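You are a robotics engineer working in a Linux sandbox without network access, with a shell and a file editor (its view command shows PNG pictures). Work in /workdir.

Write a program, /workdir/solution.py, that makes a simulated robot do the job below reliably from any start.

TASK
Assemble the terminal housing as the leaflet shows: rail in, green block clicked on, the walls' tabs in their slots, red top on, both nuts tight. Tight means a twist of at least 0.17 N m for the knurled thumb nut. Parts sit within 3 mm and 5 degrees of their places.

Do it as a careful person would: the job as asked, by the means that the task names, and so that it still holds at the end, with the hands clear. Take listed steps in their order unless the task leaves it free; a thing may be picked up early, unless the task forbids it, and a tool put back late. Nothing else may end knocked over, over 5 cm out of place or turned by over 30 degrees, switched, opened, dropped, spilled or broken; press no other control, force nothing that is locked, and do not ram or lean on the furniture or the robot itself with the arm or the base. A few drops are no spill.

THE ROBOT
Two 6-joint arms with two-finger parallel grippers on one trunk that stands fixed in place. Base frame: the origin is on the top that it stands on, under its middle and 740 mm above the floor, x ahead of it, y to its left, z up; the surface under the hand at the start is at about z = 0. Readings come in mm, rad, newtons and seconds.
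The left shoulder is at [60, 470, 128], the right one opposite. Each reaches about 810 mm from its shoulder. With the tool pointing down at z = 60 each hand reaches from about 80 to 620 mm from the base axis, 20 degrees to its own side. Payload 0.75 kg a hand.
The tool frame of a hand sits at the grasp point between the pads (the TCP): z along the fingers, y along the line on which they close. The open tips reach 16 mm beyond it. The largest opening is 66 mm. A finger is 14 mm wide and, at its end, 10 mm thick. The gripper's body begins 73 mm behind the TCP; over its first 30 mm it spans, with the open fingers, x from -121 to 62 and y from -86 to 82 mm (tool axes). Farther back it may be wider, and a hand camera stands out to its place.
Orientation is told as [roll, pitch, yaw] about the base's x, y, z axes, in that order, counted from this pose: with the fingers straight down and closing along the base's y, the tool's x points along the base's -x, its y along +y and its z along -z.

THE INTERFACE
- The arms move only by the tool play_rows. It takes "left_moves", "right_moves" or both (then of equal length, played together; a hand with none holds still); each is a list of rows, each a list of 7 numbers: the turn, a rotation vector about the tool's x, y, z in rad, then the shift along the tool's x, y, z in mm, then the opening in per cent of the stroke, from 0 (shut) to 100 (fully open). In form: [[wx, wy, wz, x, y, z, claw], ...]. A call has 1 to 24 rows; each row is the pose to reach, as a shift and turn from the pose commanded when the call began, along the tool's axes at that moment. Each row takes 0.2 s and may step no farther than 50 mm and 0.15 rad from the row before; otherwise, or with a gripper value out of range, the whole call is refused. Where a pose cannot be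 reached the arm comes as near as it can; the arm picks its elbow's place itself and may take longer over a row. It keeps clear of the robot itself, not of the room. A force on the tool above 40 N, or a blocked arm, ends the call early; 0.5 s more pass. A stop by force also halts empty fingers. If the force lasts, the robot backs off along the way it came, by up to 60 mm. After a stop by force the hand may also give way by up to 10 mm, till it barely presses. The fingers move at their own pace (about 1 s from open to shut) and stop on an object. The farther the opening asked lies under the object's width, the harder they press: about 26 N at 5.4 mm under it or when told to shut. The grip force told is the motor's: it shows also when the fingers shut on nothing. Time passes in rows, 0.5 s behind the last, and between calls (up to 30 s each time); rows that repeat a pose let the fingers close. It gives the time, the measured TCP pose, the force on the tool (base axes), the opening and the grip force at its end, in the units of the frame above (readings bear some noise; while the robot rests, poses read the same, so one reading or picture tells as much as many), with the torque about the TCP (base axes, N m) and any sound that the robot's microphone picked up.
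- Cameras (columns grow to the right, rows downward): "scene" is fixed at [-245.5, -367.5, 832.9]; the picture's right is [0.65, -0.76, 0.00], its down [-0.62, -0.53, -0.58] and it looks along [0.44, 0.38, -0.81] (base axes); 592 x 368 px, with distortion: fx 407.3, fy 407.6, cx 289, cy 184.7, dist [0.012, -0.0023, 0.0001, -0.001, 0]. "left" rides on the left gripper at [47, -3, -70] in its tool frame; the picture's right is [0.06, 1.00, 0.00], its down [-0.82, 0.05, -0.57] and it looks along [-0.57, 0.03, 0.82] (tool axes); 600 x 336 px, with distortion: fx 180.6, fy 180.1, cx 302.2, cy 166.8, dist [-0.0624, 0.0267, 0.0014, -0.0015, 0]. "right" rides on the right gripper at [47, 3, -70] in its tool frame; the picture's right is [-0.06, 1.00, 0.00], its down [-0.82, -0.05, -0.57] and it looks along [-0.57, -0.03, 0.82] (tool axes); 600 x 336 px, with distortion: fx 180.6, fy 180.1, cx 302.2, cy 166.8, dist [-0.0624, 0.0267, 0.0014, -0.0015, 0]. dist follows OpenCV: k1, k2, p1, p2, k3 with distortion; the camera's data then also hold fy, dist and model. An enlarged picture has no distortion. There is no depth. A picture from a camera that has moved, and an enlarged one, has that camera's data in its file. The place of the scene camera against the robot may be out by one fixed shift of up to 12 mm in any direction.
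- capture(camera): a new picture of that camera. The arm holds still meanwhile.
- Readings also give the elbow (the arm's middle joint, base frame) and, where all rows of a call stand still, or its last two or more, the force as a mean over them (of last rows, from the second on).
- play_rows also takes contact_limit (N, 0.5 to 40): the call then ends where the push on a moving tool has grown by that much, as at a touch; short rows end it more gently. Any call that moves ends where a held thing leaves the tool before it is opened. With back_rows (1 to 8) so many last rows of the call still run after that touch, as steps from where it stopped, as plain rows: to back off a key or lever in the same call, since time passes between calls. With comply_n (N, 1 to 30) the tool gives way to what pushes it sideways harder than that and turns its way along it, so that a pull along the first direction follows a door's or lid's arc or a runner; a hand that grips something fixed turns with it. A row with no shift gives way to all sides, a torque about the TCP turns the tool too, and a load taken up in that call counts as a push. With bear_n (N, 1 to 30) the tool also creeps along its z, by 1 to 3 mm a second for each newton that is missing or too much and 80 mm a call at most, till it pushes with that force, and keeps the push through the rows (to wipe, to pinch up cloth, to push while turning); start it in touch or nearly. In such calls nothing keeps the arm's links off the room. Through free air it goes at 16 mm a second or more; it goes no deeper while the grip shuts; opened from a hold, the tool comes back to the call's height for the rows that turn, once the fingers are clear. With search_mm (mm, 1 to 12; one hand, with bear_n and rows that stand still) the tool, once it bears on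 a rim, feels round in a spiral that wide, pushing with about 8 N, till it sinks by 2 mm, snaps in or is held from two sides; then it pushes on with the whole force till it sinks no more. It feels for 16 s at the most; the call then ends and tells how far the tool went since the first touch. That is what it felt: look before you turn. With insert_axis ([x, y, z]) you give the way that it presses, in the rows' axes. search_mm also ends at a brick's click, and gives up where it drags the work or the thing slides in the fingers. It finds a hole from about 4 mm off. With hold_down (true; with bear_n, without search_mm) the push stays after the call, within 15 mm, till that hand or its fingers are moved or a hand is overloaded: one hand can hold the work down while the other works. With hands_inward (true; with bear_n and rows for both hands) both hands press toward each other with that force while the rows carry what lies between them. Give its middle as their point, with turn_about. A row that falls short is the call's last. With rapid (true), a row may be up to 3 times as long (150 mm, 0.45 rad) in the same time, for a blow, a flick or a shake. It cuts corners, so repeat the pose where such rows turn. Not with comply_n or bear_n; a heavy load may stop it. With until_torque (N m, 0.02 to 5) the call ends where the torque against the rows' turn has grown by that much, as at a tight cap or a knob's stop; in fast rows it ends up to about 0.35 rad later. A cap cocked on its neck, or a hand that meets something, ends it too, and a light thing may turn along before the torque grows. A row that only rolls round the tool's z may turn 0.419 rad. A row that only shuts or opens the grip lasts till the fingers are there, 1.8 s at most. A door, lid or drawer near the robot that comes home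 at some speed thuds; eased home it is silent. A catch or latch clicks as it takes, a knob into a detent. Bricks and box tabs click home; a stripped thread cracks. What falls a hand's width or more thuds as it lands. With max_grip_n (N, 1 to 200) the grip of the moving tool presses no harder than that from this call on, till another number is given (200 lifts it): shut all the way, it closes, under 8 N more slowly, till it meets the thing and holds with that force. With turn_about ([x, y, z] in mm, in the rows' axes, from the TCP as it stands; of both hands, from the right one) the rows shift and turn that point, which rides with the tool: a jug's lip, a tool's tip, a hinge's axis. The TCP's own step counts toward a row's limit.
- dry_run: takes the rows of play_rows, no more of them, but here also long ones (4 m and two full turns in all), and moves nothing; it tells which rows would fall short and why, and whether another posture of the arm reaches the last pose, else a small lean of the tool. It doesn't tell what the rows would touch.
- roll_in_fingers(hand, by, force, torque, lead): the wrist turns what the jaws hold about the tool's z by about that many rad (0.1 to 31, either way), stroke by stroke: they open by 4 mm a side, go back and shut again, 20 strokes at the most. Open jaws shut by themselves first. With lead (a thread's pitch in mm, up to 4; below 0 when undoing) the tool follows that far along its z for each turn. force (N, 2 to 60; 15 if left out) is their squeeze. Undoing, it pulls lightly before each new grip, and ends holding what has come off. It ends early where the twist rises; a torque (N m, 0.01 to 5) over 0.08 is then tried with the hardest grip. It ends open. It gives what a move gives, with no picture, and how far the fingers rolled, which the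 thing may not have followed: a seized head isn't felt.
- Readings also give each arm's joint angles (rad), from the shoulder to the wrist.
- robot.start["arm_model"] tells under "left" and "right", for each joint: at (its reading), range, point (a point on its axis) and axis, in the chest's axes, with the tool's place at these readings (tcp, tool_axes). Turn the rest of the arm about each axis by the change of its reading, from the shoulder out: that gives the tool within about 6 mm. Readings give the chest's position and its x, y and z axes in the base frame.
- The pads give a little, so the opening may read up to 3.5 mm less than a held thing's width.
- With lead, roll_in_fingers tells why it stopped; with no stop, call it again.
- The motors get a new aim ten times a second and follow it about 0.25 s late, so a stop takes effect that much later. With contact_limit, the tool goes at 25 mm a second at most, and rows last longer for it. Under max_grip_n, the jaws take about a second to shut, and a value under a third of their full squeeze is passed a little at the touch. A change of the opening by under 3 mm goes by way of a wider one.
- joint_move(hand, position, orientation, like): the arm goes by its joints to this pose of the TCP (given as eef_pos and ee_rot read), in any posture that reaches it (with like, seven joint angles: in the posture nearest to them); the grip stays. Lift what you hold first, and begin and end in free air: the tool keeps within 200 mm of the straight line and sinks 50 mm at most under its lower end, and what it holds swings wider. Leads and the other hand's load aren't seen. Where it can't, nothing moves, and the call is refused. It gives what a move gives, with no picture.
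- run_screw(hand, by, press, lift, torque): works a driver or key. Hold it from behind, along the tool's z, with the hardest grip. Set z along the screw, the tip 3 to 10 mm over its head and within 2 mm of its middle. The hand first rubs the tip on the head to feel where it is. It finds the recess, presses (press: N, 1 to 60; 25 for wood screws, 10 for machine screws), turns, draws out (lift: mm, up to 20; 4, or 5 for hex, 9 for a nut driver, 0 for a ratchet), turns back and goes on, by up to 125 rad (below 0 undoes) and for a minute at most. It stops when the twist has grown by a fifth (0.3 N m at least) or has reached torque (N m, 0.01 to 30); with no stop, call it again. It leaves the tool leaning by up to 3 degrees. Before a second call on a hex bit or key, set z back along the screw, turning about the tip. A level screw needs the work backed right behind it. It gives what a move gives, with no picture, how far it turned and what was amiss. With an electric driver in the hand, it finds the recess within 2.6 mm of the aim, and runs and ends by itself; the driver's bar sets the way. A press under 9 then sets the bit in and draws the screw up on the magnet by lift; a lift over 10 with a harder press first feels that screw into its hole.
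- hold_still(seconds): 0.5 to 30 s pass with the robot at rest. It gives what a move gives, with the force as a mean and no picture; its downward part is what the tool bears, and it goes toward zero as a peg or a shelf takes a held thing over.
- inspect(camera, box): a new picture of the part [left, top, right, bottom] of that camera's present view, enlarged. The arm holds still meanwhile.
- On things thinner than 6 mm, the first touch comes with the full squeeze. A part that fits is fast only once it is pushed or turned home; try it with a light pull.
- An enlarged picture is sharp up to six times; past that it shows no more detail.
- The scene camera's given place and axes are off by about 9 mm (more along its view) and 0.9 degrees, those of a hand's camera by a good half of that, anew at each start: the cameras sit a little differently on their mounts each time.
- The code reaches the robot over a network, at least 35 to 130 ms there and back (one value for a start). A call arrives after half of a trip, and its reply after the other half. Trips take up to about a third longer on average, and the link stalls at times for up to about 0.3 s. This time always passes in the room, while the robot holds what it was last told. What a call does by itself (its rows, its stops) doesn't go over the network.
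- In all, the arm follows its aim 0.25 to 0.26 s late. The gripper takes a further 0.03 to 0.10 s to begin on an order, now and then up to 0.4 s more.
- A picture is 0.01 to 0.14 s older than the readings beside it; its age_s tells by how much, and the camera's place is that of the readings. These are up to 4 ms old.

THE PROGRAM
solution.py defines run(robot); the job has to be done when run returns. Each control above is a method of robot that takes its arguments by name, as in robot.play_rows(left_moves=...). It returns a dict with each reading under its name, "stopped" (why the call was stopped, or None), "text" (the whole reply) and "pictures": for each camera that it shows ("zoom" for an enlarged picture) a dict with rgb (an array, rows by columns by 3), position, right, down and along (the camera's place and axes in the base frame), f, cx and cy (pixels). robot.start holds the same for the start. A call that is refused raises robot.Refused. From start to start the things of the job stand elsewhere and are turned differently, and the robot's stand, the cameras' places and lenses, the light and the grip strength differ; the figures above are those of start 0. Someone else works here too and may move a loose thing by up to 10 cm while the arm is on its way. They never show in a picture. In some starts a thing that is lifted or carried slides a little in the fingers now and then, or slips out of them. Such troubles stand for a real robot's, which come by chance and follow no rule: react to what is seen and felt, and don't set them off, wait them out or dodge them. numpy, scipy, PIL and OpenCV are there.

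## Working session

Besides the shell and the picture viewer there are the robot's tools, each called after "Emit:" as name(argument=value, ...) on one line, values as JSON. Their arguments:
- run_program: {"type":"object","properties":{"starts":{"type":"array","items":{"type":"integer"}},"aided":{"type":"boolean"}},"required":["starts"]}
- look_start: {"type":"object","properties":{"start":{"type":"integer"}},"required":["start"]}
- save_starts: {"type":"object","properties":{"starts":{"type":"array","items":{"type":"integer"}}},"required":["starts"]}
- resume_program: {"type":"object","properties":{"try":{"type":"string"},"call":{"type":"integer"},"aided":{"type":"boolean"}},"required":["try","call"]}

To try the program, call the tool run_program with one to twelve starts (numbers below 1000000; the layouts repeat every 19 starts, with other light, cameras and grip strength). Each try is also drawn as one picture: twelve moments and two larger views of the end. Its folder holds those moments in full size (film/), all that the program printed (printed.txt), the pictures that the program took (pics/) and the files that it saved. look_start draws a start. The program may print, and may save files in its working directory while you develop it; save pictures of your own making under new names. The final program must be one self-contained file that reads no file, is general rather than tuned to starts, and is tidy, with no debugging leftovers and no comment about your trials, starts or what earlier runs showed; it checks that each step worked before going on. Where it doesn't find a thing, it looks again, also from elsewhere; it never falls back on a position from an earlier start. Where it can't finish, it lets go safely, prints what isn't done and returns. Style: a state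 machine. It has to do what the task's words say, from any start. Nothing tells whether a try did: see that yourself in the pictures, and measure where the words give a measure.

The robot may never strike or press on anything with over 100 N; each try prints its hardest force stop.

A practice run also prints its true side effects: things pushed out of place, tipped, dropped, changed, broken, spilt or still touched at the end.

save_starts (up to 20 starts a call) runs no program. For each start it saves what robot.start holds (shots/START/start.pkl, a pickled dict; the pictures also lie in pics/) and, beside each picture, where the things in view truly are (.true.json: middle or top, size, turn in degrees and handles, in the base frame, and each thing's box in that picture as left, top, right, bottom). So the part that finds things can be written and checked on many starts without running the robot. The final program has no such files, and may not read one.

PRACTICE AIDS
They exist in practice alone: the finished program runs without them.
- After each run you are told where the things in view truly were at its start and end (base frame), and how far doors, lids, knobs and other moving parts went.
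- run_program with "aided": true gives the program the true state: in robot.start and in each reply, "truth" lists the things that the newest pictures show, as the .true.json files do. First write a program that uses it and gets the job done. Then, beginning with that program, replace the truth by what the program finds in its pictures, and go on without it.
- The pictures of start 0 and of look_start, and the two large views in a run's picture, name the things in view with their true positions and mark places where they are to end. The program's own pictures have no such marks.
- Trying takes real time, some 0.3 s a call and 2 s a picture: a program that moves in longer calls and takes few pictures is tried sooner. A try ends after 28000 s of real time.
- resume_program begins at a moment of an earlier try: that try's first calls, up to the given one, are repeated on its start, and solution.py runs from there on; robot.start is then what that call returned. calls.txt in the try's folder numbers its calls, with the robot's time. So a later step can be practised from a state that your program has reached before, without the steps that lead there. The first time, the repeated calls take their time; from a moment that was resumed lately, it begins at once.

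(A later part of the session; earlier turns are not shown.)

View /workdir/tmp/dg.png

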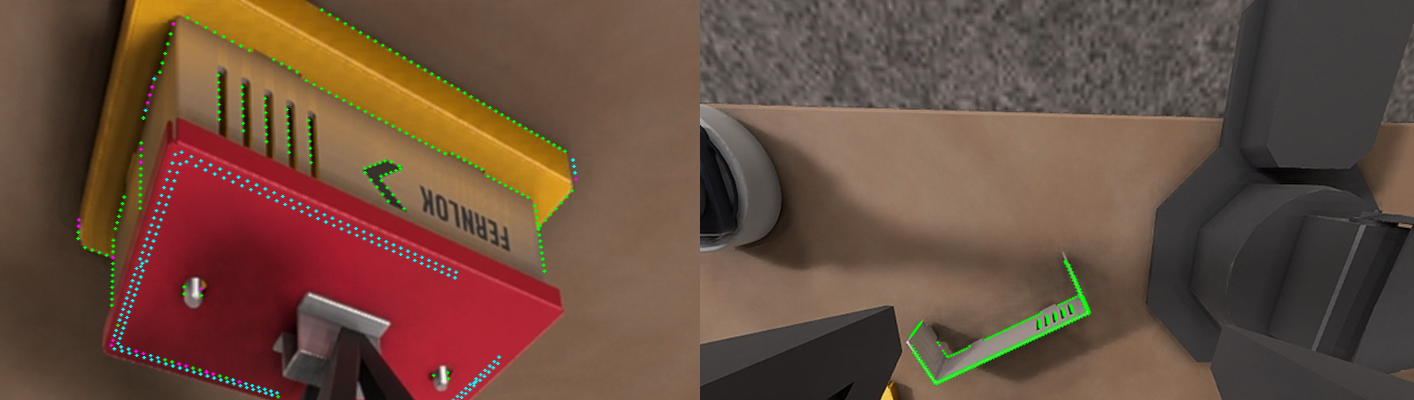

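```bash
cd /workdir && wc -l src/*.py && cat build.py && cat src/i_job.py
```

```text
   124 src/a_geom.py
   333 src/b_vision.py
   111 src/c_parts.py
   247 src/d_arm.py
   300 src/e_scene.py
   137 src/f_motion.py
   244 src/g_survey.py
   155 src/h_plan.py
   428 src/i_job.py
  2079 total
import glob
text='\n\n'.join(open(f).read().rstrip('\n')+'\n' for f in sorted(glob.glob('/workdir/src/*.py')))
open('/workdir/dev/prog.py','w').write(text)
# --------------------------------------------------------------------------- the job

ORDER = ("rail", "block", "wall", "top", "nut")
# Where to aim beside the seat on one try after the other, along and across the base.
DITHER = ((0, 0), (0, 0), (0, 0.8), (0, -0.8), (1.1, 0), (-1.1, 0))
NUT_OPENING = 33.0    # the fingers pass the top's handle at this opening
TIGHT = 0.17          # N m
PATIENCE = 14         # setbacks in a row after which the job is given up


class Setback(Exception):
    """A step did not work out."""


class State(enum.Enum):
    (SURVEY, CHOOSE, SEARCH, FETCH, STAGE, BRING, ALIGN, INSERT, THREAD, SCREW, TIGHTEN, RELEASE, VERIFY, RECOVER,
     FINISH, DONE) = range(16)


class Job:
    """Each state is the method of its name, which gives the next state or raises a setback."""

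    def __init__(self, robot):
        self.link = Link(robot)
        self.scene = Scene([Arm(self.link, "left"), Arm(self.link, "right")])
        self.mover = Mover(self.scene)
        self.finder = Survey(self.scene, self.mover)
        self.planner = Planner(self.scene, self.mover)
        self.state, self.plan, self.calibrated = State.SURVEY, None, False
        self.setbacks = 0         # since the last part was done
        self.tries = 0            # to seat the part with its present hold
        self.strokes, self.tight = 0, False       # of the present nut

    def step(self):
        try:
            self.state = getattr(self, self.state.name.lower())()
        except Exception as trouble:
            print(f"{self.state.name}: {trouble}")
            note("!!", self.state.name, trouble)
            self.setbacks += 1
            if self.state is State.FINISH:
                self.state = State.DONE
            else:
                self.state = State.RECOVER if self.setbacks < PATIENCE + 3 else State.FINISH

    # ---- finding and choosing

    def survey(self):
        scene, finder = self.scene, self.finder
        shots = []
        for arm in scene.arms:
            own = finder.sweep(arm, 0.52 + 0.1 * math.sin(2 * self.setbacks), 60 * math.sin(self.setbacks))
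            if own:
                arm.gains = colour_gains(own)
            shots += own
        if not (shots and finder.meet_base(shots)):
            raise Setback("the base is not to be seen")
        finder.locate(scene.leaflet, shots)
        if not all([finder.calibrate(arm) for arm in scene.arms[::-1]]):
            raise Setback("the hands saw too little of the base")
        scene.pin()
        for part in scene.parts[1:]:
            finder.locate(part, shots)
        self.calibrated = True
        return State.CHOOSE

    def choose(self):
        parts = self.scene.parts
        held = next((part for part in parts if part.arm), None)
        due = next(filter(None, ([part for part in parts if part.kind == kind and not part.done] for kind in ORDER)), None)
        if self.setbacks >= PATIENCE or not due:
            return State.FINISH
        if not self.calibrated:
            return State.SURVEY
        if any(part.missing for part in parts):
            return State.SEARCH
        if held:
            ending = held in due and self.tries < len(DITHER) and self.planner.ending(held.arm, held, held.hold)
            self.plan = ending or self.planner.put_down(held)
            return State.BRING if ending else State.STAGE if self.plan else State.FINISH
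        if self.plan and self.plan.part in due and self.plan.part.seat is not None:
            self.watch()
            return State.VERIFY
        self.plan = self.planner.plan([part for part in due if part.loose], 1.5 * self.setbacks)
        if self.plan is None:
            for part in due:
                part.missing = True
            self.setbacks += 4
            raise Setback(f"no {due[0].kind} within reach")
        return State.FETCH

    def search(self):
        part = next(part for part in self.scene.parts if part.missing)
        if not self.finder.search(part):
            if part is self.scene.base:
                self.setbacks += 4
            else:
                part.put()
                part.missing = False
            raise Setback(f"a {part.kind} is not to be seen")
        return State.CHOOSE

    # ---- taking and carrying

    def fetch(self):
        scene, arm, part, grasp = self.scene, self.plan.arm, self.plan.part, GRASPS[self.plan.part.kind]

        def tool(height=0.0):
            return raised(scene.place(part) @ inv(self.plan.hold), height)

        def look(margin):
            if not scene.check(arm, part, margin):
                part.missing = True
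                raise Setback(f"the {part.kind} is not where it was")

        self.travel(arm, tool(CARRY), tool())
        part.loosen(4.0, 0.04)
        look(25.0)
        arm.glide(tool(part.shape.corners[-1, 2] - grasp.tip[2] + 14), 20.0)
        look(15.0)
        arm.grip(grasp.opening)
        arm.glide(tool(), 8.0)
        look(15.0)
        arm.settle(tool(), 0.7 if part.kind == "nut" else 1.0, lever=40.0, depth=0.6, tries=6)
        arm.grip(0.0)
        note("grip", arm.width, arm.reading("grasp_force"), to_twist(inv(tool()) @ arm.tool())[:3])
        if not self.grips(arm, part):
            part.missing = True
            raise Setback(f"the fingers did not close on the {part.kind}")
        hold = self.plan.hold @ pose((inv(arm.tool() @ self.plan.hold) @ scene.place(part))[:3, 3])
        hold[1, 3] = self.plan.hold[1, 3]
        part.put(arm=arm, hold=hold)
        arm.rise(CARRY - scene.corners(part)[:, 2].min())
        self.tries = 0
        return State.STAGE if self.plan.seat is None else State.BRING

    @staticmethod
    def grips(arm, part):
        width = GRASPS[part.kind].width
        return max(width - 5, 0.3) < arm.width < width + 4

    def travel(self, arm, tool, then, floor=88.0):
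        """Takes the hand to a pose, with room to go on to another."""
        goal, onward = arm.joints_for(tool, -0.04), arm.joints_for(then, -0.04)
        if goal is None or onward is None or not self.mover.bring(arm, goal, then=[onward], floor=floor):
            self.tries = len(DITHER)
            raise Setback(f"the {arm.name} hand finds no way")

    def stage(self):
        scene, arm, part, place = self.scene, self.plan.arm, self.plan.part, self.plan.stage

        def tool(height):
            return raised(place, height) @ inv(part.hold)

        self.travel(arm, tool(CARRY), tool(0.0))
        scene.check_hold(arm)
        arm.glide(tool(8.0), 14.0)
        arm.glide(tool(0.0), 3.0, learn=False)
        arm.press(arm.tool(), 3.0)
        note("staged", scene.place(part)[2, 3])
        scene.check_hold(arm)
        if scene.place(part)[2, 3] > (14 if part.kind == "wall" else 6):
            for other in scene.parts[2:]:
                other.missing = other.loose
            raise Setback("something is in the way on the table")
        arm.relax()
        spot = Spot(scene.place(part), 4.0, 0.04)
        arm.grip(GRASPS[part.kind].opening)
        part.put(spot=spot)
        self.clear(arm)
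        return State.CHOOSE

    def clear(self, arm):
        """Lifts an empty hand above everything and opens it."""
        arm.rise(CARRY + TIP + 15 - arm.tool()[2, 3])
        arm.grip(STROKE)

    # ---- seating

    def above_seat(self, height, beside=(0, 0)):
        """The tool's pose at which the held part is this far above its seat."""
        return raised(self.scene.base.spot.place @ flat(*beside, 0) @ self.plan.seat, height) @ inv(self.plan.part.hold)

    def height(self):
        return self.scene.place(self.plan.part)[2, 3] - self.plan.seat[2, 3]

    def measure(self):
        """Sets the hold anew from both hands' pictures. Gives the twist from the seat to the part."""
        scene, arm, part = self.scene, self.plan.arm, self.plan.part
        found = scene.relate(part, [scene.other(arm), arm])
        if found is None:
            self.tries += 2
            raise Setback(f"the {'base' if scene.base.missing else part.kind} does not show")
        part.set_hold(inv(arm.tool()) @ scene.base.spot.place @ found)
        if part.kind == "nut" and (np.linalg.norm(part.hold[:2, 2]) > DEG or abs(part.hold[0, 3]) > 2.5):
            self.tries = len(DITHER)
            raise Setback("the nut is askew in the fingers")
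        if self.planner.strain(arm, part, scene.base.spot.place @ self.plan.seat, part.hold, -5.0, spare=-0.03) == math.inf:
            raise Setback(f"the {part.kind} cannot be seated as it is held")
        return to_twist(inv(self.plan.seat) @ found)

    def watch(self):
        """Takes the free hand to where it sees the seat."""
        watcher = self.scene.other(self.plan.arm)
        views = self.planner.watch_poses(self.plan)
        if not any(self.mover.go(watcher, q, floor=90.0) for q in views[self.setbacks % 3:][:6]):
            raise Setback("the free hand finds no view of the base")

    def bring(self):
        scene, arm, part, seat = self.scene, self.plan.arm, self.plan.part, self.plan.seat
        scene.check_hold(arm)
        self.travel(arm, self.above_seat(CARRY - seat[2, 3]), self.above_seat(0.0))
        self.watch()
        self.measure()
        if part.kind == "wall":
            outward = 10 * unit(seat[:2, 3])
            arm.glide(self.above_seat(75.0, outward))
            arm.glide(self.above_seat(SEATS["wall"][1] + 18, outward))
            self.measure()
        return State.ALIGN

    def align(self):
        arm, part = self.plan.arm, self.plan.part
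        if self.tries >= len(DITHER):
            raise Setback(f"the {part.kind} does not go into its seat")
        entry, beside = SEATS[part.kind][1], DITHER[self.tries]
        self.tries += 1
        arm.glide(self.above_seat(entry + 4, beside), 8.0)
        self.measure()
        arm.settle(self.above_seat(entry + 2.5, beside), 0.55, lever=25.0 if part.kind == "nut" else 50.0, depth=0.2)
        note("aligned", to_twist(inv(self.above_seat(entry + 2.5, beside)) @ arm.tool())[:3])
        return State.INSERT

    def back_out(self):
        """Lifts the held part off what it met, for another try."""
        self.scene.base.loosen(1.0, 0.008)
        self.plan.arm.rise(SEATS[self.plan.part.kind][1] + 6 - self.height(), 5.0)
        self.measure()
        return State.ALIGN

    def insert(self):
        arm, kind = self.plan.arm, self.plan.part.kind
        entry, beside = SEATS[kind][1], DITHER[self.tries - 1]
        self.link.sounds.clear()
        arm.glide(self.above_seat(entry - (3 if kind == "nut" else 6), beside), 2.5, learn=False)
        note("in", self.height(), to_twist(inv(self.above_seat(0)) @ arm.tool())[:2])
        if kind == "nut":
            return State.THREAD
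        if self.height() > entry - 3:
            arm.press(self.above_seat(self.height(), beside), 5.0)
            note("nudge", self.height(), to_twist(inv(self.above_seat(0)) @ arm.tool())[:2])
        if self.height() > entry - 2.5 and kind != "block":
            return self.back_out()
        if self.height() > 10:
            arm.glide(self.above_seat(0.0), 6.0, learn=False)
        clicked = False
        for force in (4, 9, 15, 22)[:4 if kind == "block" else 2]:
            arm.press(self.above_seat(self.height()), force)
            clicked = any("snap" in sound or "click" in sound for sound in self.link.sounds)
            note("press", force, self.height(), to_twist(inv(self.above_seat(0)) @ arm.tool())[:2], self.link.sounds)
            if clicked and force > 4:
                break
        self.scene.base.loosen(1.0, 0.008)
        if kind == "block":
            return State.RELEASE if clicked else self.back_out()
        return State.RELEASE if self.sits(self.measure()) else self.back_out()

    @staticmethod
    def sits(error):
        """Whether a twist from the seat leaves a part seated."""
        note("sits", error * [1, 1, 1, 57, 57, 57])
        return np.linalg.norm(error[:2]) < 2.8 and abs(error[2]) < 1.8 and np.linalg.norm(error[3:]) < 2 * DEG

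    def release(self):
        arm, part = self.plan.arm, self.plan.part
        arm.relax()
        arm.grip({"wall": 10.0, "nut": NUT_OPENING}.get(part.kind, GRASPS[part.kind].opening))
        part.put(seat=self.plan.seat)
        self.clear(arm)
        return State.VERIFY

    def verify(self):
        scene, part = self.scene, self.plan.part
        scene.base.loosen(1.0, 0.008)
        found = scene.relate(part, [scene.other(self.plan.arm), self.plan.arm])
        if scene.base.missing:
            raise Setback("the base does not show")
        if found is None:
            part.put(astray=scene.place(part))
            part.missing = True
            raise Setback(f"the {part.kind} is not in its seat")
        error = to_twist(inv(self.plan.seat) @ found)
        if part.kind == "nut" and not (self.tight and error[2] < 2.8):
            return State.SCREW
        if not self.sits(error) and part.kind not in ("block", "nut"):
            part.put(astray=scene.base.spot.place @ found)
            raise Setback(f"the {part.kind} does not sit right")
        note("verified", part.kind, error * [1, 1, 1, 57, 57, 57])
        part.seat, part.done, self.setbacks = self.plan.seat @ flat(*error[LEVEL]), True, 0
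        return State.CHOOSE

    # ---- the nuts

    def thread(self):
        """Gives the nut on its stud a first turn, and lets go only if the thread has taken it."""
        arm, part = self.plan.arm, self.plan.part
        arm.press(self.above_seat(self.height()), 4.0)
        before = self.height()
        arm.roll(ROLL - arm.aim[5], until_torque=0.2)
        sunk = self.height()
        arm.press(arm.tool(), -4.0)
        note("thread", before, sunk, self.height(), arm.q[5])
        if self.height() > before + 0.5:
            arm.rise(SEATS["nut"][1] + 6 - self.height(), 5.0)
            return State.CHOOSE
        part.put(seat=raised(self.plan.seat, SEATS["nut"][1] - 2))
        self.strokes, self.tight = 0, False
        return State.SCREW

    def take_nut(self):
        """Takes a new hold of the nut on its stud, with the wrist turned back. Gives how high the nut stands."""
        scene, arm, part = self.scene, self.plan.arm, self.plan.part

        def tool(height=0.0):
            return self.planner.over_stud(arm, self.plan.seat, height)

        if arm.claw == 0:
            arm.relax()
            arm.grip(NUT_OPENING)
            arm.roll(-ROLL - arm.aim[5])
            arm.idle_twists.append(abs(arm.twist))
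        else:
            self.plan = self.planner.nearest_hand(self.plan)
            arm = self.plan.arm
            self.travel(arm, tool(35.0), tool())
            self.watch()
            arm.grip(NUT_OPENING)
        scene.base.loosen(0.7, 0.005)
        found = scene.relate(part, [scene.other(arm), arm])
        if found is None:
            raise Setback("the nut does not show on its stud")
        height = found[2, 3] - self.plan.seat[2, 3]
        part.seat = raised(self.plan.seat, height)
        if np.linalg.norm((tool() - arm.tool())[:3, 3]) > 4:
            arm.glide(tool(), 6.0)
        arm.settle(tool(), 0.9, lever=25.0, depth=0.3, tries=5)
        arm.grip(0.0)
        if not self.grips(arm, part):
            raise Setback("the fingers did not close on the nut")
        arm.press(arm.tool(), 3.0)
        return height

    def turn_nut(self, angle, pace=0.4, **options):
        """Tells whether the turn ended early."""
        stopped = self.plan.arm.roll(angle, pace, **options)
        if not self.grips(self.plan.arm, self.plan.part):
            raise Setback("the nut slipped from the fingers")
        return stopped

    def screw(self):
        """One quick stroke of the wrist, unless the nut is nearly down."""
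        self.strokes, self.tight = self.strokes + 1, False
        if self.strokes > 18:
            self.setbacks = PATIENCE
            raise Setback("the nut does not get tight")
        height = self.take_nut()
        note("stroke", height, self.plan.arm.width)
        return State.TIGHTEN if height < 2.0 or self.turn_nut(2 * ROLL, until_torque=0.13) else State.SCREW

    def tighten(self):
        """Turns on in steps, short ones while the nut resists, till the twist, less the wrist's own
        friction, is well over the demand."""
        arm = self.plan.arm
        friction = np.median(arm.idle_twists or [0.12]) + 0.02
        twists, short_steps = [], 2
        while len(twists) < 14 and arm.aim[5] < ROLL + 0.28 * (short_steps > 0):
            stopped = self.turn_nut(0.025) if short_steps else self.turn_nut(0.3, 0.1, until_torque=0.11)
            twist = arm.twist - friction
            note("  turn", short_steps, arm.q[5], twist, arm.width, stopped or "")
            twists = twists + [twist] if short_steps else []
            short_steps = 3 if stopped or twist > 0.09 else max(short_steps - 1, 0)
            if twists and (twist > 1.8 * TIGHT or sum(value > 1.3 * TIGHT for value in twists) > 2):
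                note("tighten", friction, twists, arm.width)
                print(f"A nut is turned with {max(twists):.2f} N m.")
                self.tight = True
                return State.RELEASE
        return State.SCREW

    # ---- setbacks and the end

    def recover(self):
        """Finds out what the hands still hold, and lifts them clear."""
        for arm in self.scene.arms:
            part = arm.held
            if part and not self.grips(arm, part):
                print(f"The {part.kind} slipped from the {arm.name} hand.")
                part.put(spot=Spot(self.scene.place(part), 30.0, 0.5))
                part.missing = True
            arm.relax()
            if arm.held:
                arm.rise(CARRY - self.scene.corners(part)[:, 2].min(), 10.0)
            elif arm.claw < 100:
                if arm.claw == 0 and arm.width > 0.6:
                    arm.grip(arm.width + 10)
                self.clear(arm)
            else:
                arm.rise(CARRY + TIP + 15 - arm.tool()[2, 3])
        return State.CHOOSE

    def finish(self):
        for arm in self.scene.arms:
            try:
                if arm.held:
                    self.plan = self.planner.put_down(arm.held)
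                    if self.plan:
                        self.stage()
                self.mover.rest(arm)
            except (Setback, Blocked, self.link.robot.Refused) as trouble:
                print(f"The {arm.name} hand did not get clear: {trouble}")
        undone = [part.kind for part in self.scene.parts[2:] if not part.done]
        print("Not done: " + ", ".join(undone) if undone else "The housing is assembled and both nuts are tight.")
        return State.DONE


def run(robot):
    job = Job(robot)
    while job.state is not State.DONE:
        job.step()
```

```bash
cd /workdir && cat src/a_geom.py src/c_parts.py src/e_scene.py
```

```text
import collections
import enum
import functools
import itertools
import math

import cv2
import numpy as np
from scipy.spatial.transform import Rotation

# --------------------------------------------------------------------------- geometry
# Lengths are in mm, angles in rad. A pose is a 4 x 4 matrix; a twist is [shift, turn].

X, Y, Z = np.eye(3)
DEG = math.pi / 180
TOOL_DOWN = np.diag([-1.0, 1.0, -1.0])


def note(*words):
    pass


def keep(look, wanted):
    pass


def pose(place=(0, 0, 0), turn=None):
    T = np.eye(4)
    T[:3, 3] = place
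    if turn is not None:
        T[:3, :3] = turn
    return T


def rot(vector):
    return cv2.Rodrigues(np.asarray(vector, float))[0]


def rotvec(R):
    return Rotation.from_matrix(R).as_rotvec()


def flat(x, y, yaw, z=0.0):
    """The pose of a thing that stands level."""
    return pose((x, y, z), rot(Z * yaw))


HALF_TURN = flat(0, 0, math.pi)


def raised(T, height):
    return pose(height * Z) @ T


def yaw_of(T):
    return math.atan2(T[1, 0], T[0, 0])


def inv(T):
    return pose(-T[:3, :3].T @ T[:3, 3], T[:3, :3].T)


def apply(T, points):
    return np.asarray(points, float) @ T[:3, :3].T + T[:3, 3]


def from_twist(twist):
    return pose(twist[:3], rot(twist[3:]))


def to_twist(T):
    return np.r_[T[:3, 3], rotvec(T[:3, :3])]


def adjoint(T):
    A = np.zeros((6, 6))
    A[:3, :3] = A[3:, 3:] = T[:3, :3]
    A[:3, 3:] = np.cross(T[:3, 3], T[:3, :3].T).T
    return A


def unit(v):
    v = np.asarray(v, float)
    return v / np.maximum(np.linalg.norm(v, axis=-1, keepdims=True), 1e-9)


def spread(shift, turn):
    """A pose's covariance from its standard deviations (one number or three for each)."""
    return np.diag(np.r_[np.broadcast_to(shift, 3), np.broadcast_to(turn, 3)].astype(float) ** 2)


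def box_planes(low, high):
    """A box as six half-spaces n . p + d <= 0."""
    return np.c_[np.r_[np.eye(3), -np.eye(3)], np.r_[-np.maximum(low, high), np.minimum(low, high)]]


def moved_planes(T, planes):
    normals = planes[..., :3] @ T[:3, :3].T
    return np.concatenate([normals, planes[..., 3:] - normals @ T[:3, 3:]], axis=-1)


def distance_to(points, solids):
    """About how far each point lies from the nearest of these convex solids."""
    return (np.einsum("...i,mji->...mj", points, solids[..., :3]) + solids[..., 3]).max(axis=-1).min(axis=-1)


def hidden(points, eye, solids):
    """Which points have one of the convex solids between them and the eye."""
    if len(solids) == 0 or len(points) == 0:
        return np.zeros(len(points), bool)
    near = np.einsum("nk,mjk->nmj", points, solids[..., :3]) + solids[..., 3]
    far = solids[..., :3] @ eye + solids[..., 3]
    change = far - near
    change[np.abs(change) < 1e-9] = 1e-9
    share = -near / change
    enter = np.where(change < 0, share, 0).max(axis=2)
    leave = np.where(change > 0, share, 1).min(axis=2)
    return (enter < leave).any(axis=1)


def camera_pose(data):
    """A camera's pose as a picture's data give it."""
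    u, _, v = np.linalg.svd(np.array([data["right"], data["down"], data["along"]]).T)
    return pose(data["position"], u @ v)
# --------------------------------------------------------------------------- the parts
# A part's frame lies under its middle, with x along its length and z up.

DECK = 16.0           # height of the base's upper face
STUD_X, STUD_TOP = 55.0, 80.0


def base_shape():
    shape = Shape(slack=0.6)
    shape.block((-87, -57, 0), (87, 57, DECK), YELLOW, 0.5, radius=1.0, foot=False)
    for i in (-1, 1):
        for j in (-1, 1):
            shape.rectangle((40 * i, 44 * j, DECK), 17.3 * X, 2.8 * Y, DARK)
            shape.rectangle((74 * i, 15 * j, DECK), 2.8 * X, 17.3 * Y, DARK)
        shape.edge((-84, 56.8 * i, 0.8), (84, 56.8 * i, 0.8), unit(i * Y - 0.2 * Z), Z, -1, YELLOW, 0.25)
        shape.edge((86.8 * i, -54, 0.8), (86.8 * i, 54, 0.8), unit(i * X - 0.2 * Z), Z, -1, YELLOW, 0.25)
        shape.post(STUD_X * i, 0, DECK + 20, STUD_TOP - 2, 3.0, ANY, 0.8)
        shape.solid((STUD_X * i - 2.2, -2.2, DECK), (STUD_X * i + 2.2, 2.2, STUD_TOP))
    return shape.done()


def rail_shape():
    shape = Shape()
    for j in (-1, 1):
        shape.patch([(68 * j, 12.1 * j, 15), (68 * j, 17.5 * j, 15), (-68 * j, 17.5 * j, 15), (-68 * j, 12.1 * j, 15)],
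                    Z, GREY, closed=False)
        shape.ridge((-68, 12.1 * j, 15), (68, 12.1 * j, 15), Z, -j * Y, ANY, 0.3)
        shape.patch([(68 * j, -11 * j, 1.5), (68 * j, 11 * j, 1.5)], Z, GREY, closed=False)
        shape.disc((STUD_X * j, 0, 1.5), 3.8, NOT_GREY, 2.0)
        shape.solid((-68, 12.1 * j, 13.5), (68, 17.5 * j, 15))
        shape.solid((-68, 12.1 * j, 0), (68, 13.5 * j, 15))
        for i in (-1, 1):
            shape.rectangle((23.2 * i, 15 * j, 19), 2.4 * X, 4 * Y, ANY, 0.5)
    shape.solid((-68, -12, 0), (68, 12, 1.5))
    return shape.done()


def block_shape():
    shape = Shape()
    shape.block((-20, -21.9, 4), (20, 21.9, 30.5), GREEN, radius=0.5, foot=False)
    shape.rectangle((0, 0, 30.5), 39.3 * X, 6 * Y, GREY)
    for i in range(-2, 3):
        for j in (-1, 1):
            shape.disc((8 * i, 12 * j, 30.7), 2.1, LIGHT, 0.5, count=8)
    return shape.done()


def wall_shape():
    """The long plate lies at y = -21; the two bent ends point towards +y."""
    shape = Shape()
    shape.patch([(x, y, 63) for x, y in ((-75, -22.1), (75, -22.1), (75, 22.1), (72.8, 22.1), (72.8, -19.9),
                                         (-72.8, -19.9), (-72.8, 22.1), (-75, 22.1))], Z, GREY)
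    shape.patch([(x, -22, z) for x, z in ((-8.7, 25.7), (-2, 25.7), (9.1, 35.6), (-2, 45.5), (-8.7, 45.5),
                                          (2.4, 35.6))], -Y, DARK)
    shape.solid((-75, -22, 8), (75, -20, 63))
    for y, face in ((-22, -Y), (-20, Y)):
        for low, high in ((-73, -49), (-31, 31), (49, 73)):
            shape.ridge((low, y, 8), (high, y, 8), face, -Z, ANY, 0.4)
        for x in (-40, 40):
            shape.ridge((x - 5, y, 0), (x + 5, y, 0), face, -Z, ANY, 0.4)
            for i in (-1, 1):
                shape.ridge((x + 8 * i, y, 3.5), (x + 8 * i, y, 7.5), face, i * X, ANY, 0.6)
        for k in range(5):
            for j in (-1, 1):
                shape.ridge((28 + 8 * k + 1.5 * j, y, 24), (28 + 8 * k + 1.5 * j, y, 48), face, -j * X, ANY, 0.2)
    for i in (-1, 1):
        shape.solid((75 * i, -22, 8), (73 * i, 22, 63))
        shape.solid((32 * i, -22, 0), (48 * i, -20, 8))
        shape.solid((75 * i, 0, 0), (73 * i, 16, 8))
        shape.ridge((75 * i, -22, 9), (75 * i, -22, 62), i * X, -Y, ANY, 0.4)
        for x, face in ((75 * i, i * X), (73 * i, -i * X)):
            shape.ridge((x, 22, 9), (x, 22, 62), face, Y, ANY, 0.4)
            shape.ridge((x, -20, 8), (x, -1, 8), face, -Z, ANY, 0.4)
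            shape.ridge((x, 3, 0), (x, 13, 0), face, -Z, ANY, 0.4)
    return shape.done()


def top_shape():
    shape = Shape()
    shape.block((-78.45, -48.45, 0), (78.45, 48.45, 10), RED, 0.7, radius=1.0)
    shape.rectangle((0, 0, 30), 35.8 * X, 15.5 * Y, GREY)
    shape.solid((-18, -7.7, 10), (18, 7.7, 30))
    for i in (-1, 1):
        shape.disc((STUD_X * i, 0, 10), 3.65, ANY, 1.5)
        shape.patch([(17.9 * i, 7.7 * i, 11.5), (17.9 * i, 15.9 * i, 11.5), (-17.9 * i, 15.9 * i, 11.5),
                     (-17.9 * i, 7.7 * i, 11.5)], Z, GREY, closed=False)
    return shape.done()


def nut_shape():
    shape = Shape(slack=0.6)
    shape.disc((0, 0, 15), 11.6, GREY, count=48)
    shape.disc((0, 0, 15), 3.2, ANY, count=24)
    shape.solid((-8, -8, 4), (8, 8, 15))
    shape.solid((-4.5, -4.5, 0), (4.5, 4.5, 4))
    return shape.done()


def leaflet_shape():
    """A board that leans back on a stand; it faces -y."""
    shape = Shape(step=8.0)
    face = unit((0, -265, 148))
    shape.patch([(-210, -91, 0), (210, -91, 0), (210, 57, 265), (-210, 57, 265)], face, GREY)
    back = unit((0, 265, 42))
    shape.solids.append(np.array([[*face, 91 * face[1]], [*back, -102 * back[1]], [1, 0, 0, -210], [-1, 0, 0, -210],
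                                  [0, 0, 1, -267], [0, 0, -1, 0]]))
    return shape.done()


SHAPES = {"leaflet": leaflet_shape(), "base": base_shape(), "rail": rail_shape(), "block": block_shape(),
          "wall": wall_shape(), "top": top_shape(), "nut": nut_shape()}
# --------------------------------------------------------------------------- what is where

OFFSET_DOUBT = np.array([1.2, 0.5, 0.5, 2.5, 2.5, 2.5]) * DEG
MOUNT_DOUBT = np.array([3.0, 3.0, 7.0, 0.4 * DEG, 0.4 * DEG, 0.4 * DEG])
READING_DOUBT = spread(0.35, 0.0015)
FINEST = 3.0          # pixels a mm; finer pictures show more detail than the shapes have
ALONG_PADS = np.array([1, 0, 1, 0, 1, 0])     # the parts of a twist by which a held thing can slide
LEVEL = [0, 1, 5]     # the parts of a twist that keep a thing level on the table


class Spot:
    """Where a thing stands on the table for as long as nothing moves it."""

    def __init__(self, place, shift, turn):
        self.place = self.guess = flat(*place[:2, 3], yaw_of(place))
        self.guess_doubt = np.array([shift, shift, turn])
        self.covariance = np.diag(self.guess_doubt ** 2)

    def doubt(self):
        doubt = spread((0.3, 0.3, 0.2), 0.002)
        doubt[np.ix_(LEVEL, LEVEL)] += 2 * self.covariance
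        return doubt


class Shot(Picture):
    """A hand camera's picture, with the state of the arm that took it."""

    def __init__(self, data, arm):
        super().__init__(data, None, None)
        self.arm, self.q, self.width = arm, arm.q, arm.width
        self.raw, self.gains = self.rgb, None

    def prepare(self, covariance):
        """Brings colours, pose and doubt up to the arm's present calibration."""
        if self.gains is not self.arm.gains:
            self.gains, self.rgb, self._blurred = self.arm.gains, self.raw * np.float32(self.arm.gains), {}
        J = self.arm.camera_slopes(self.q)
        self.camera, self.doubt = self.arm.tool(self.q) @ self.arm.mount, 2 * (J @ covariance @ J.T + READING_DOUBT)

    def fingers(self):
        return moved_planes(inv(self.arm.mount), finger_solids(self.width))

    def past_fingers(self):
        """1 in the pixels that look past the hand's own fingers, else 0."""
        pixels = np.dstack(np.meshgrid(*(np.arange(2, n, 5) for n in self.size)))
        rays = np.c_[(pixels.reshape(-1, 2) - self.centre) / self.f, np.ones(pixels.size // 2)]
        covered = hidden(300 * rays, np.zeros(3), self.fingers()).reshape(pixels.shape[:2]).astype(np.uint8)
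        return 1 - cv2.resize(cv2.dilate(covered, np.ones((3, 3))), tuple(self.size), interpolation=cv2.INTER_NEAREST)


class Sighting:
    """A camera's pose against a spot, as a picture tells it."""

    def __init__(self, shot, spot, camera, information, gradient):
        self.arm, self.q, self.spot, self.camera = shot.arm, shot.q, spot, camera
        soften = np.linalg.inv(2 * np.eye(6) + information @ READING_DOUBT)
        values, vectors = np.linalg.eigh(soften @ information)
        root = np.sqrt(np.maximum(values, 1e-6))
        self.scale, self.target = root[:, None] * vectors.T, vectors.T @ soften @ gradient / root


class Part:
    """A part stands at a spot, is held by an arm, has a seat on the base, lies astray in any other
    pose, or is lost. While it is `missing`, its place is only a hint."""

    def __init__(self, kind):
        self.kind, self.shape = kind, SHAPES[kind]
        self.spot = self.arm = self.hold = self.seat = self.astray = None
        self.missing, self.done = True, False

    def put(self, spot=None, arm=None, hold=None, seat=None, astray=None):
        if self.arm:
            self.arm.held = None
        self.spot, self.arm, self.hold, self.seat, self.astray = spot, arm, hold, seat, astray
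        if arm:
            arm.held = self

    def set_hold(self, hold):
        """Pictures tell little of a nut's tilt, so a small one is taken for none."""
        if self.kind == "nut" and np.linalg.norm(hold[:2, 2]) < 5 * DEG:
            turn = rot(Z * yaw_of(hold[:3, :3] @ TOOL_DOWN)) @ TOOL_DOWN
            hold = pose(apply(hold, 15 * Z) - 15 * turn[:, 2], turn)
        self.hold = hold

    def loosen(self, shift, turn):
        """Allows for the part having moved by about this much since it was seen."""
        if self.spot:
            self.spot = Spot(self.spot.place, shift, 0.001 if self.kind == "nut" else turn)

    @property
    def loose(self):
        return self.spot is not None or self.astray is not None

    @property
    def lost(self):
        return not self.loose and self.arm is None and self.seat is None


def finger_solids(width):
    """The fingers and the gripper's rail, a little enlarged, in the tool's frame."""
    solids = [box_planes(np.array([-30, -88, -125]), np.array([30, 88, -80]))]
    for side in (-1, 1):
        planes = np.array([[0, -side, 0, width / 2 - 1.5], [0, side, 0.36, -width / 2 - 17.5], [1, 0, 0.37, -14.5],
                           [-1, 0, 0.37, -14.5], [0, 0, 1, -TIP - 1.5], [0, 0, -1, -75]], float)
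        solids.append(planes / np.linalg.norm(planes[:, :3], axis=1)[:, None])
    return np.array(solids)


class Look:
    """Pictures of one moment, with all known parts in a fit to them. The base counts as one
    body with what is fitted to it, but for the part `apart`."""

    def __init__(self, scene, *shots, apart=None, slack=1.0):
        self.bodies, by_arm = {}, {shot.arm: shot for shot in shots}
        screens = [(shot, shot.fingers()) for shot in shots]
        screens += [(None, moved_planes(arm.tool(), finger_solids(arm.width))) for arm in scene.arms if arm not in by_arm]
        for shot in shots:
            shot.prepare(scene.covariance[shot.arm])
        for part in scene.parts:
            if part.spot:
                shape = scene.assembly(apart) if part is scene.base else part.shape
                self.bodies[part] = Body(shape, part.spot.place, part.spot.doubt())
            elif part.arm:
                carry = adjoint(inv(part.hold))
                doubt = carry @ spread((2.5 * slack, 1.5, 2.5 * slack), (0.02, 0.03 * slack, 0.02)) @ carry.T
                self.bodies[part] = Body(part.shape, scene.place(part), doubt, by_arm.get(part.arm))
            elif part.loose:
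                self.bodies[part] = Body(part.shape, part.astray, spread(3.0 * slack, 0.04 * slack))
            elif part is apart:
                doubt = spread((0.6, 0.6, 3.0), 0.01) if part.kind == "nut" else spread(2.0 * slack, 0.025 * slack)
                self.bodies[part] = Body(part.shape, scene.place(part), doubt, self.bodies[scene.base])
        self.fit = Fit(shots, self.bodies.values(), screens)

    def find(self, part, shot, least=0.65):
        """Fits a part to a picture and gives the share of its edges that show; takes a poor fit back."""
        before = self.fit.state()
        self.fit.add(shot, self.bodies[part])
        share, count = self.fit.support(shot, self.bodies[part])
        if share < least or count < 15:
            self.fit.restore(before)
            return 0.0
        return share

    def in_view(self, part, shot):
        """How many of the part's edge points the picture should show."""
        return len(self.fit.edges(shot, self.bodies[part]).pixel)

    def place(self, part):
        return self.bodies[part].place

    def between(self, first, second):
        return inv(self.place(first)) @ self.place(second)

    def from_tool(self, part, shot):
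        """The part's pose in the frame of the tool whose camera took the picture."""
        return shot.arm.mount @ inv(shot.camera) @ self.place(part)

    def sighting(self, part, shot):
        body = self.bodies[part]
        return Sighting(shot, part.spot, inv(body.place) @ shot.camera, *self.fit.evidence(shot, body))


class Scene:
    """The parts' places and the arms' calibration, both drawn from all sightings so far."""

    def __init__(self, arms):
        self.arms, self.sightings = arms, []
        self.parts = [Part(kind) for kind in ("base", "leaflet", "rail", "block", "wall", "wall", "top", "nut", "nut")]
        self.base, self.leaflet = self.parts[:2]
        self.covariance = {arm: np.diag(np.r_[OFFSET_DOUBT, MOUNT_DOUBT] ** 2) for arm in arms}

    def other(self, arm):
        return self.arms[1 - self.arms.index(arm)]

    def place(self, part):
        if part.arm:
            return part.arm.tool() @ part.hold
        if part.seat is not None:
            return self.base.spot.place @ part.seat
        return part.spot.place if part.spot else part.astray

    def assembly(self, but=None):
        shape = self.base.shape
        for part in self.parts:
            if part.seat is not None and part is not but:
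                shape = shape.joined(part.shape, part.seat)
        return shape

    def pin(self):
        """From now on all places count from the base as it stands, since only those against it matter."""
        spot = self.base.spot
        spot.guess, spot.guess_doubt = spot.place, np.array([0.2, 0.2, 0.001])
        self.learn()

    def learn(self, sighting=None):
        """Adds a sighting and solves anew for joint offsets, camera mounts and spots."""
        if sighting:
            self.sightings.append(sighting)
        spots = list({id(s.spot): s.spot for s in self.sightings}.values())
        slot = {id(arm): slice(12 * i, 12 * i + 12) for i, arm in enumerate(self.arms)}
        slot.update({id(spot): slice(24 + 3 * i, 27 + 3 * i) for i, spot in enumerate(spots)})
        weights = np.concatenate([OFFSET_DOUBT, MOUNT_DOUBT] * 2 + [spot.guess_doubt for spot in spots]) ** -2.0
        for turn in range(3):
            away = [np.r_[arm.offsets, to_twist(inv(arm.given_mount) @ arm.mount)] for arm in self.arms]
            away += [to_twist(inv(spot.guess) @ spot.place)[LEVEL] for spot in spots]
            H, g = np.diag(weights), -weights * np.concatenate(away)
            for s in self.sightings:
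                camera = inv(s.spot.place) @ s.arm.tool(s.q) @ s.arm.mount
                J = np.zeros((6, len(g)))
                J[:, slot[id(s.arm)]] = s.scale @ s.arm.camera_slopes(s.q)
                J[:, slot[id(s.spot)]] = -s.scale @ adjoint(inv(camera))[:, LEVEL]
                miss = s.target - s.scale @ to_twist(inv(s.camera) @ camera)
                trust = 1.0 if turn == 0 and s is sighting else 1 / (1 + miss @ miss / 25)
                H, g = H + trust * J.T @ J, g + trust * J.T @ miss
            covariance = np.linalg.inv(H)
            step = covariance @ g
            for arm in self.arms:
                own = slot[id(arm)]
                arm.offsets, arm.mount = arm.offsets + step[own][:6], arm.mount @ from_twist(step[own][6:])
                self.covariance[arm] = covariance[own, own]
            for spot in spots:
                own = slot[id(spot)]
                spot.place, spot.covariance = spot.place @ flat(*step[own]), covariance[own, own]

    def shoot(self, arm, points=None, margin=15.0):
        """A picture from that hand, enlarged round these points; without them, its clear upper half."""
        camera, lens = arm.tool() @ arm.mount, arm.lens
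        box = np.array([0.25, 0.0, 0.75, 0.5]) * np.tile(lens["size"], 2)
        if points is not None:
            seen = apply(inv(camera), points)
            rays = np.clip(seen[:, :2] / np.maximum(seen[:, 2:], 20), -1.5, 1.5)
            r2 = (rays ** 2).sum(1)[:, None]
            pixels = rays * (1 + lens["dist"][0] * r2 + lens["dist"][1] * r2 ** 2) * lens["f"] + (lens["cx"], lens["cy"])
            low, high = np.clip([pixels.min(0), pixels.max(0)], 0, lens["size"])
            scale = lens["f"] / max(seen[:, 2].mean(), 60)
            share = max(((high - low + 2 * margin * scale) / lens["size"]).max(), scale / FINEST)
            half = np.clip(share, 1 / 6, 0.8) * lens["size"] / 2
            middle = np.clip((low + high) / 2, half, lens["size"] - half)
            box = np.r_[middle - half, middle + half]
        return Shot(arm.link.picture(arm.name, box), arm)

    def corners(self, part):
        return apply(self.place(part), part.shape.corners)

    def check(self, arm, part, margin=15.0):
        """Whether a loose part is seen in its place from where the hand is; learns from it if so."""
        shot = self.shoot(arm, self.corners(part), margin)
        look = Look(self, shot)
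        share = look.find(part, shot)
        note("check", part.kind, arm.name, share, to_twist(inv(self.place(part)) @ arm.tool() @ look.from_tool(part, shot)) * [1, 1, 1, 57, 57, 57])
        keep(look, share < 0.8)
        if share and part.spot:
            self.learn(look.sighting(part, shot))
        elif share:
            part.astray = arm.tool() @ look.from_tool(part, shot)
        return share > 0

    def check_hold(self, arm):
        """Sets the hold anew from the hand's own picture. A wall it sees edge-on, which tells nothing."""
        part = arm.held
        if part.kind == "wall":
            return
        shot = self.shoot(arm, self.corners(part), 25.0)
        best_merit, best = 0.0, part.hold
        for slack in (1, 3, 6):
            look = Look(self, shot, slack=slack)
            merit = look.find(part, shot) - 0.02 * slack
            if merit > best_merit:
                best_merit, best = merit, look.from_tool(part, shot)
            if best_merit > 0.83:
                break
        note("hold", part.kind, best_merit, to_twist(best @ inv(part.hold)) * [1, 1, 1, 57, 57, 57])
        keep(look, best_merit < 0.83)
        part.set_hold(from_twist(to_twist(best @ inv(part.hold)) * ALONG_PADS) @ part.hold)

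    def relate(self, part, arms):
        """The pose on the base of a held or seated part, from these hands' pictures; None if it doesn't
        show. The base is marked as missing where it doesn't show."""
        base, points = self.base, np.r_[self.corners(part), self.corners(self.base)[::2]]
        shots, spot = [self.shoot(arm, points, 10.0) for arm in arms], self.base.spot
        best_merit, best = -1.0, None
        for slack in (1, 3, 6):
            look = Look(self, *shots, apart=part, slack=slack)
            shares = np.array([[look.find(base, shot, 0.52), look.find(part, shot, 0.6)] for shot in shots])
            note("relate", part.kind, slack, shares[:, 0] * 100, shares[:, 1] * 100, to_twist(inv(inv(spot.place) @ self.place(part)) @ look.between(base, part)) * [1, 1, 1, 57, 57, 57], "base", to_twist(inv(spot.place) @ look.place(base))[LEVEL] * [1, 1, 57])
            merit = shares.sum() + 2 * shares.max(axis=0).sum() - 0.05 * slack
            if merit > best_merit:
                best_merit, best = merit, (look, look.fit.state(), shares, base.spot)
            if shares[:, 0].max() > 0.65 and (shares[:, 1].min() if slack == 1 else shares[0, 1]) > 0.8:
                break
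            base.loosen(5.0, 0.05)
        look, state, shares, base.spot = best
        look.fit.restore(state)
        keep(look, True)
        base.missing = not shares[:, 0].any()
        for shot, share in zip(shots, shares[:, 0]):
            if share:
                self.learn(look.sighting(base, shot))
        return look.between(base, part) if shares.any(axis=0).all() else None
```

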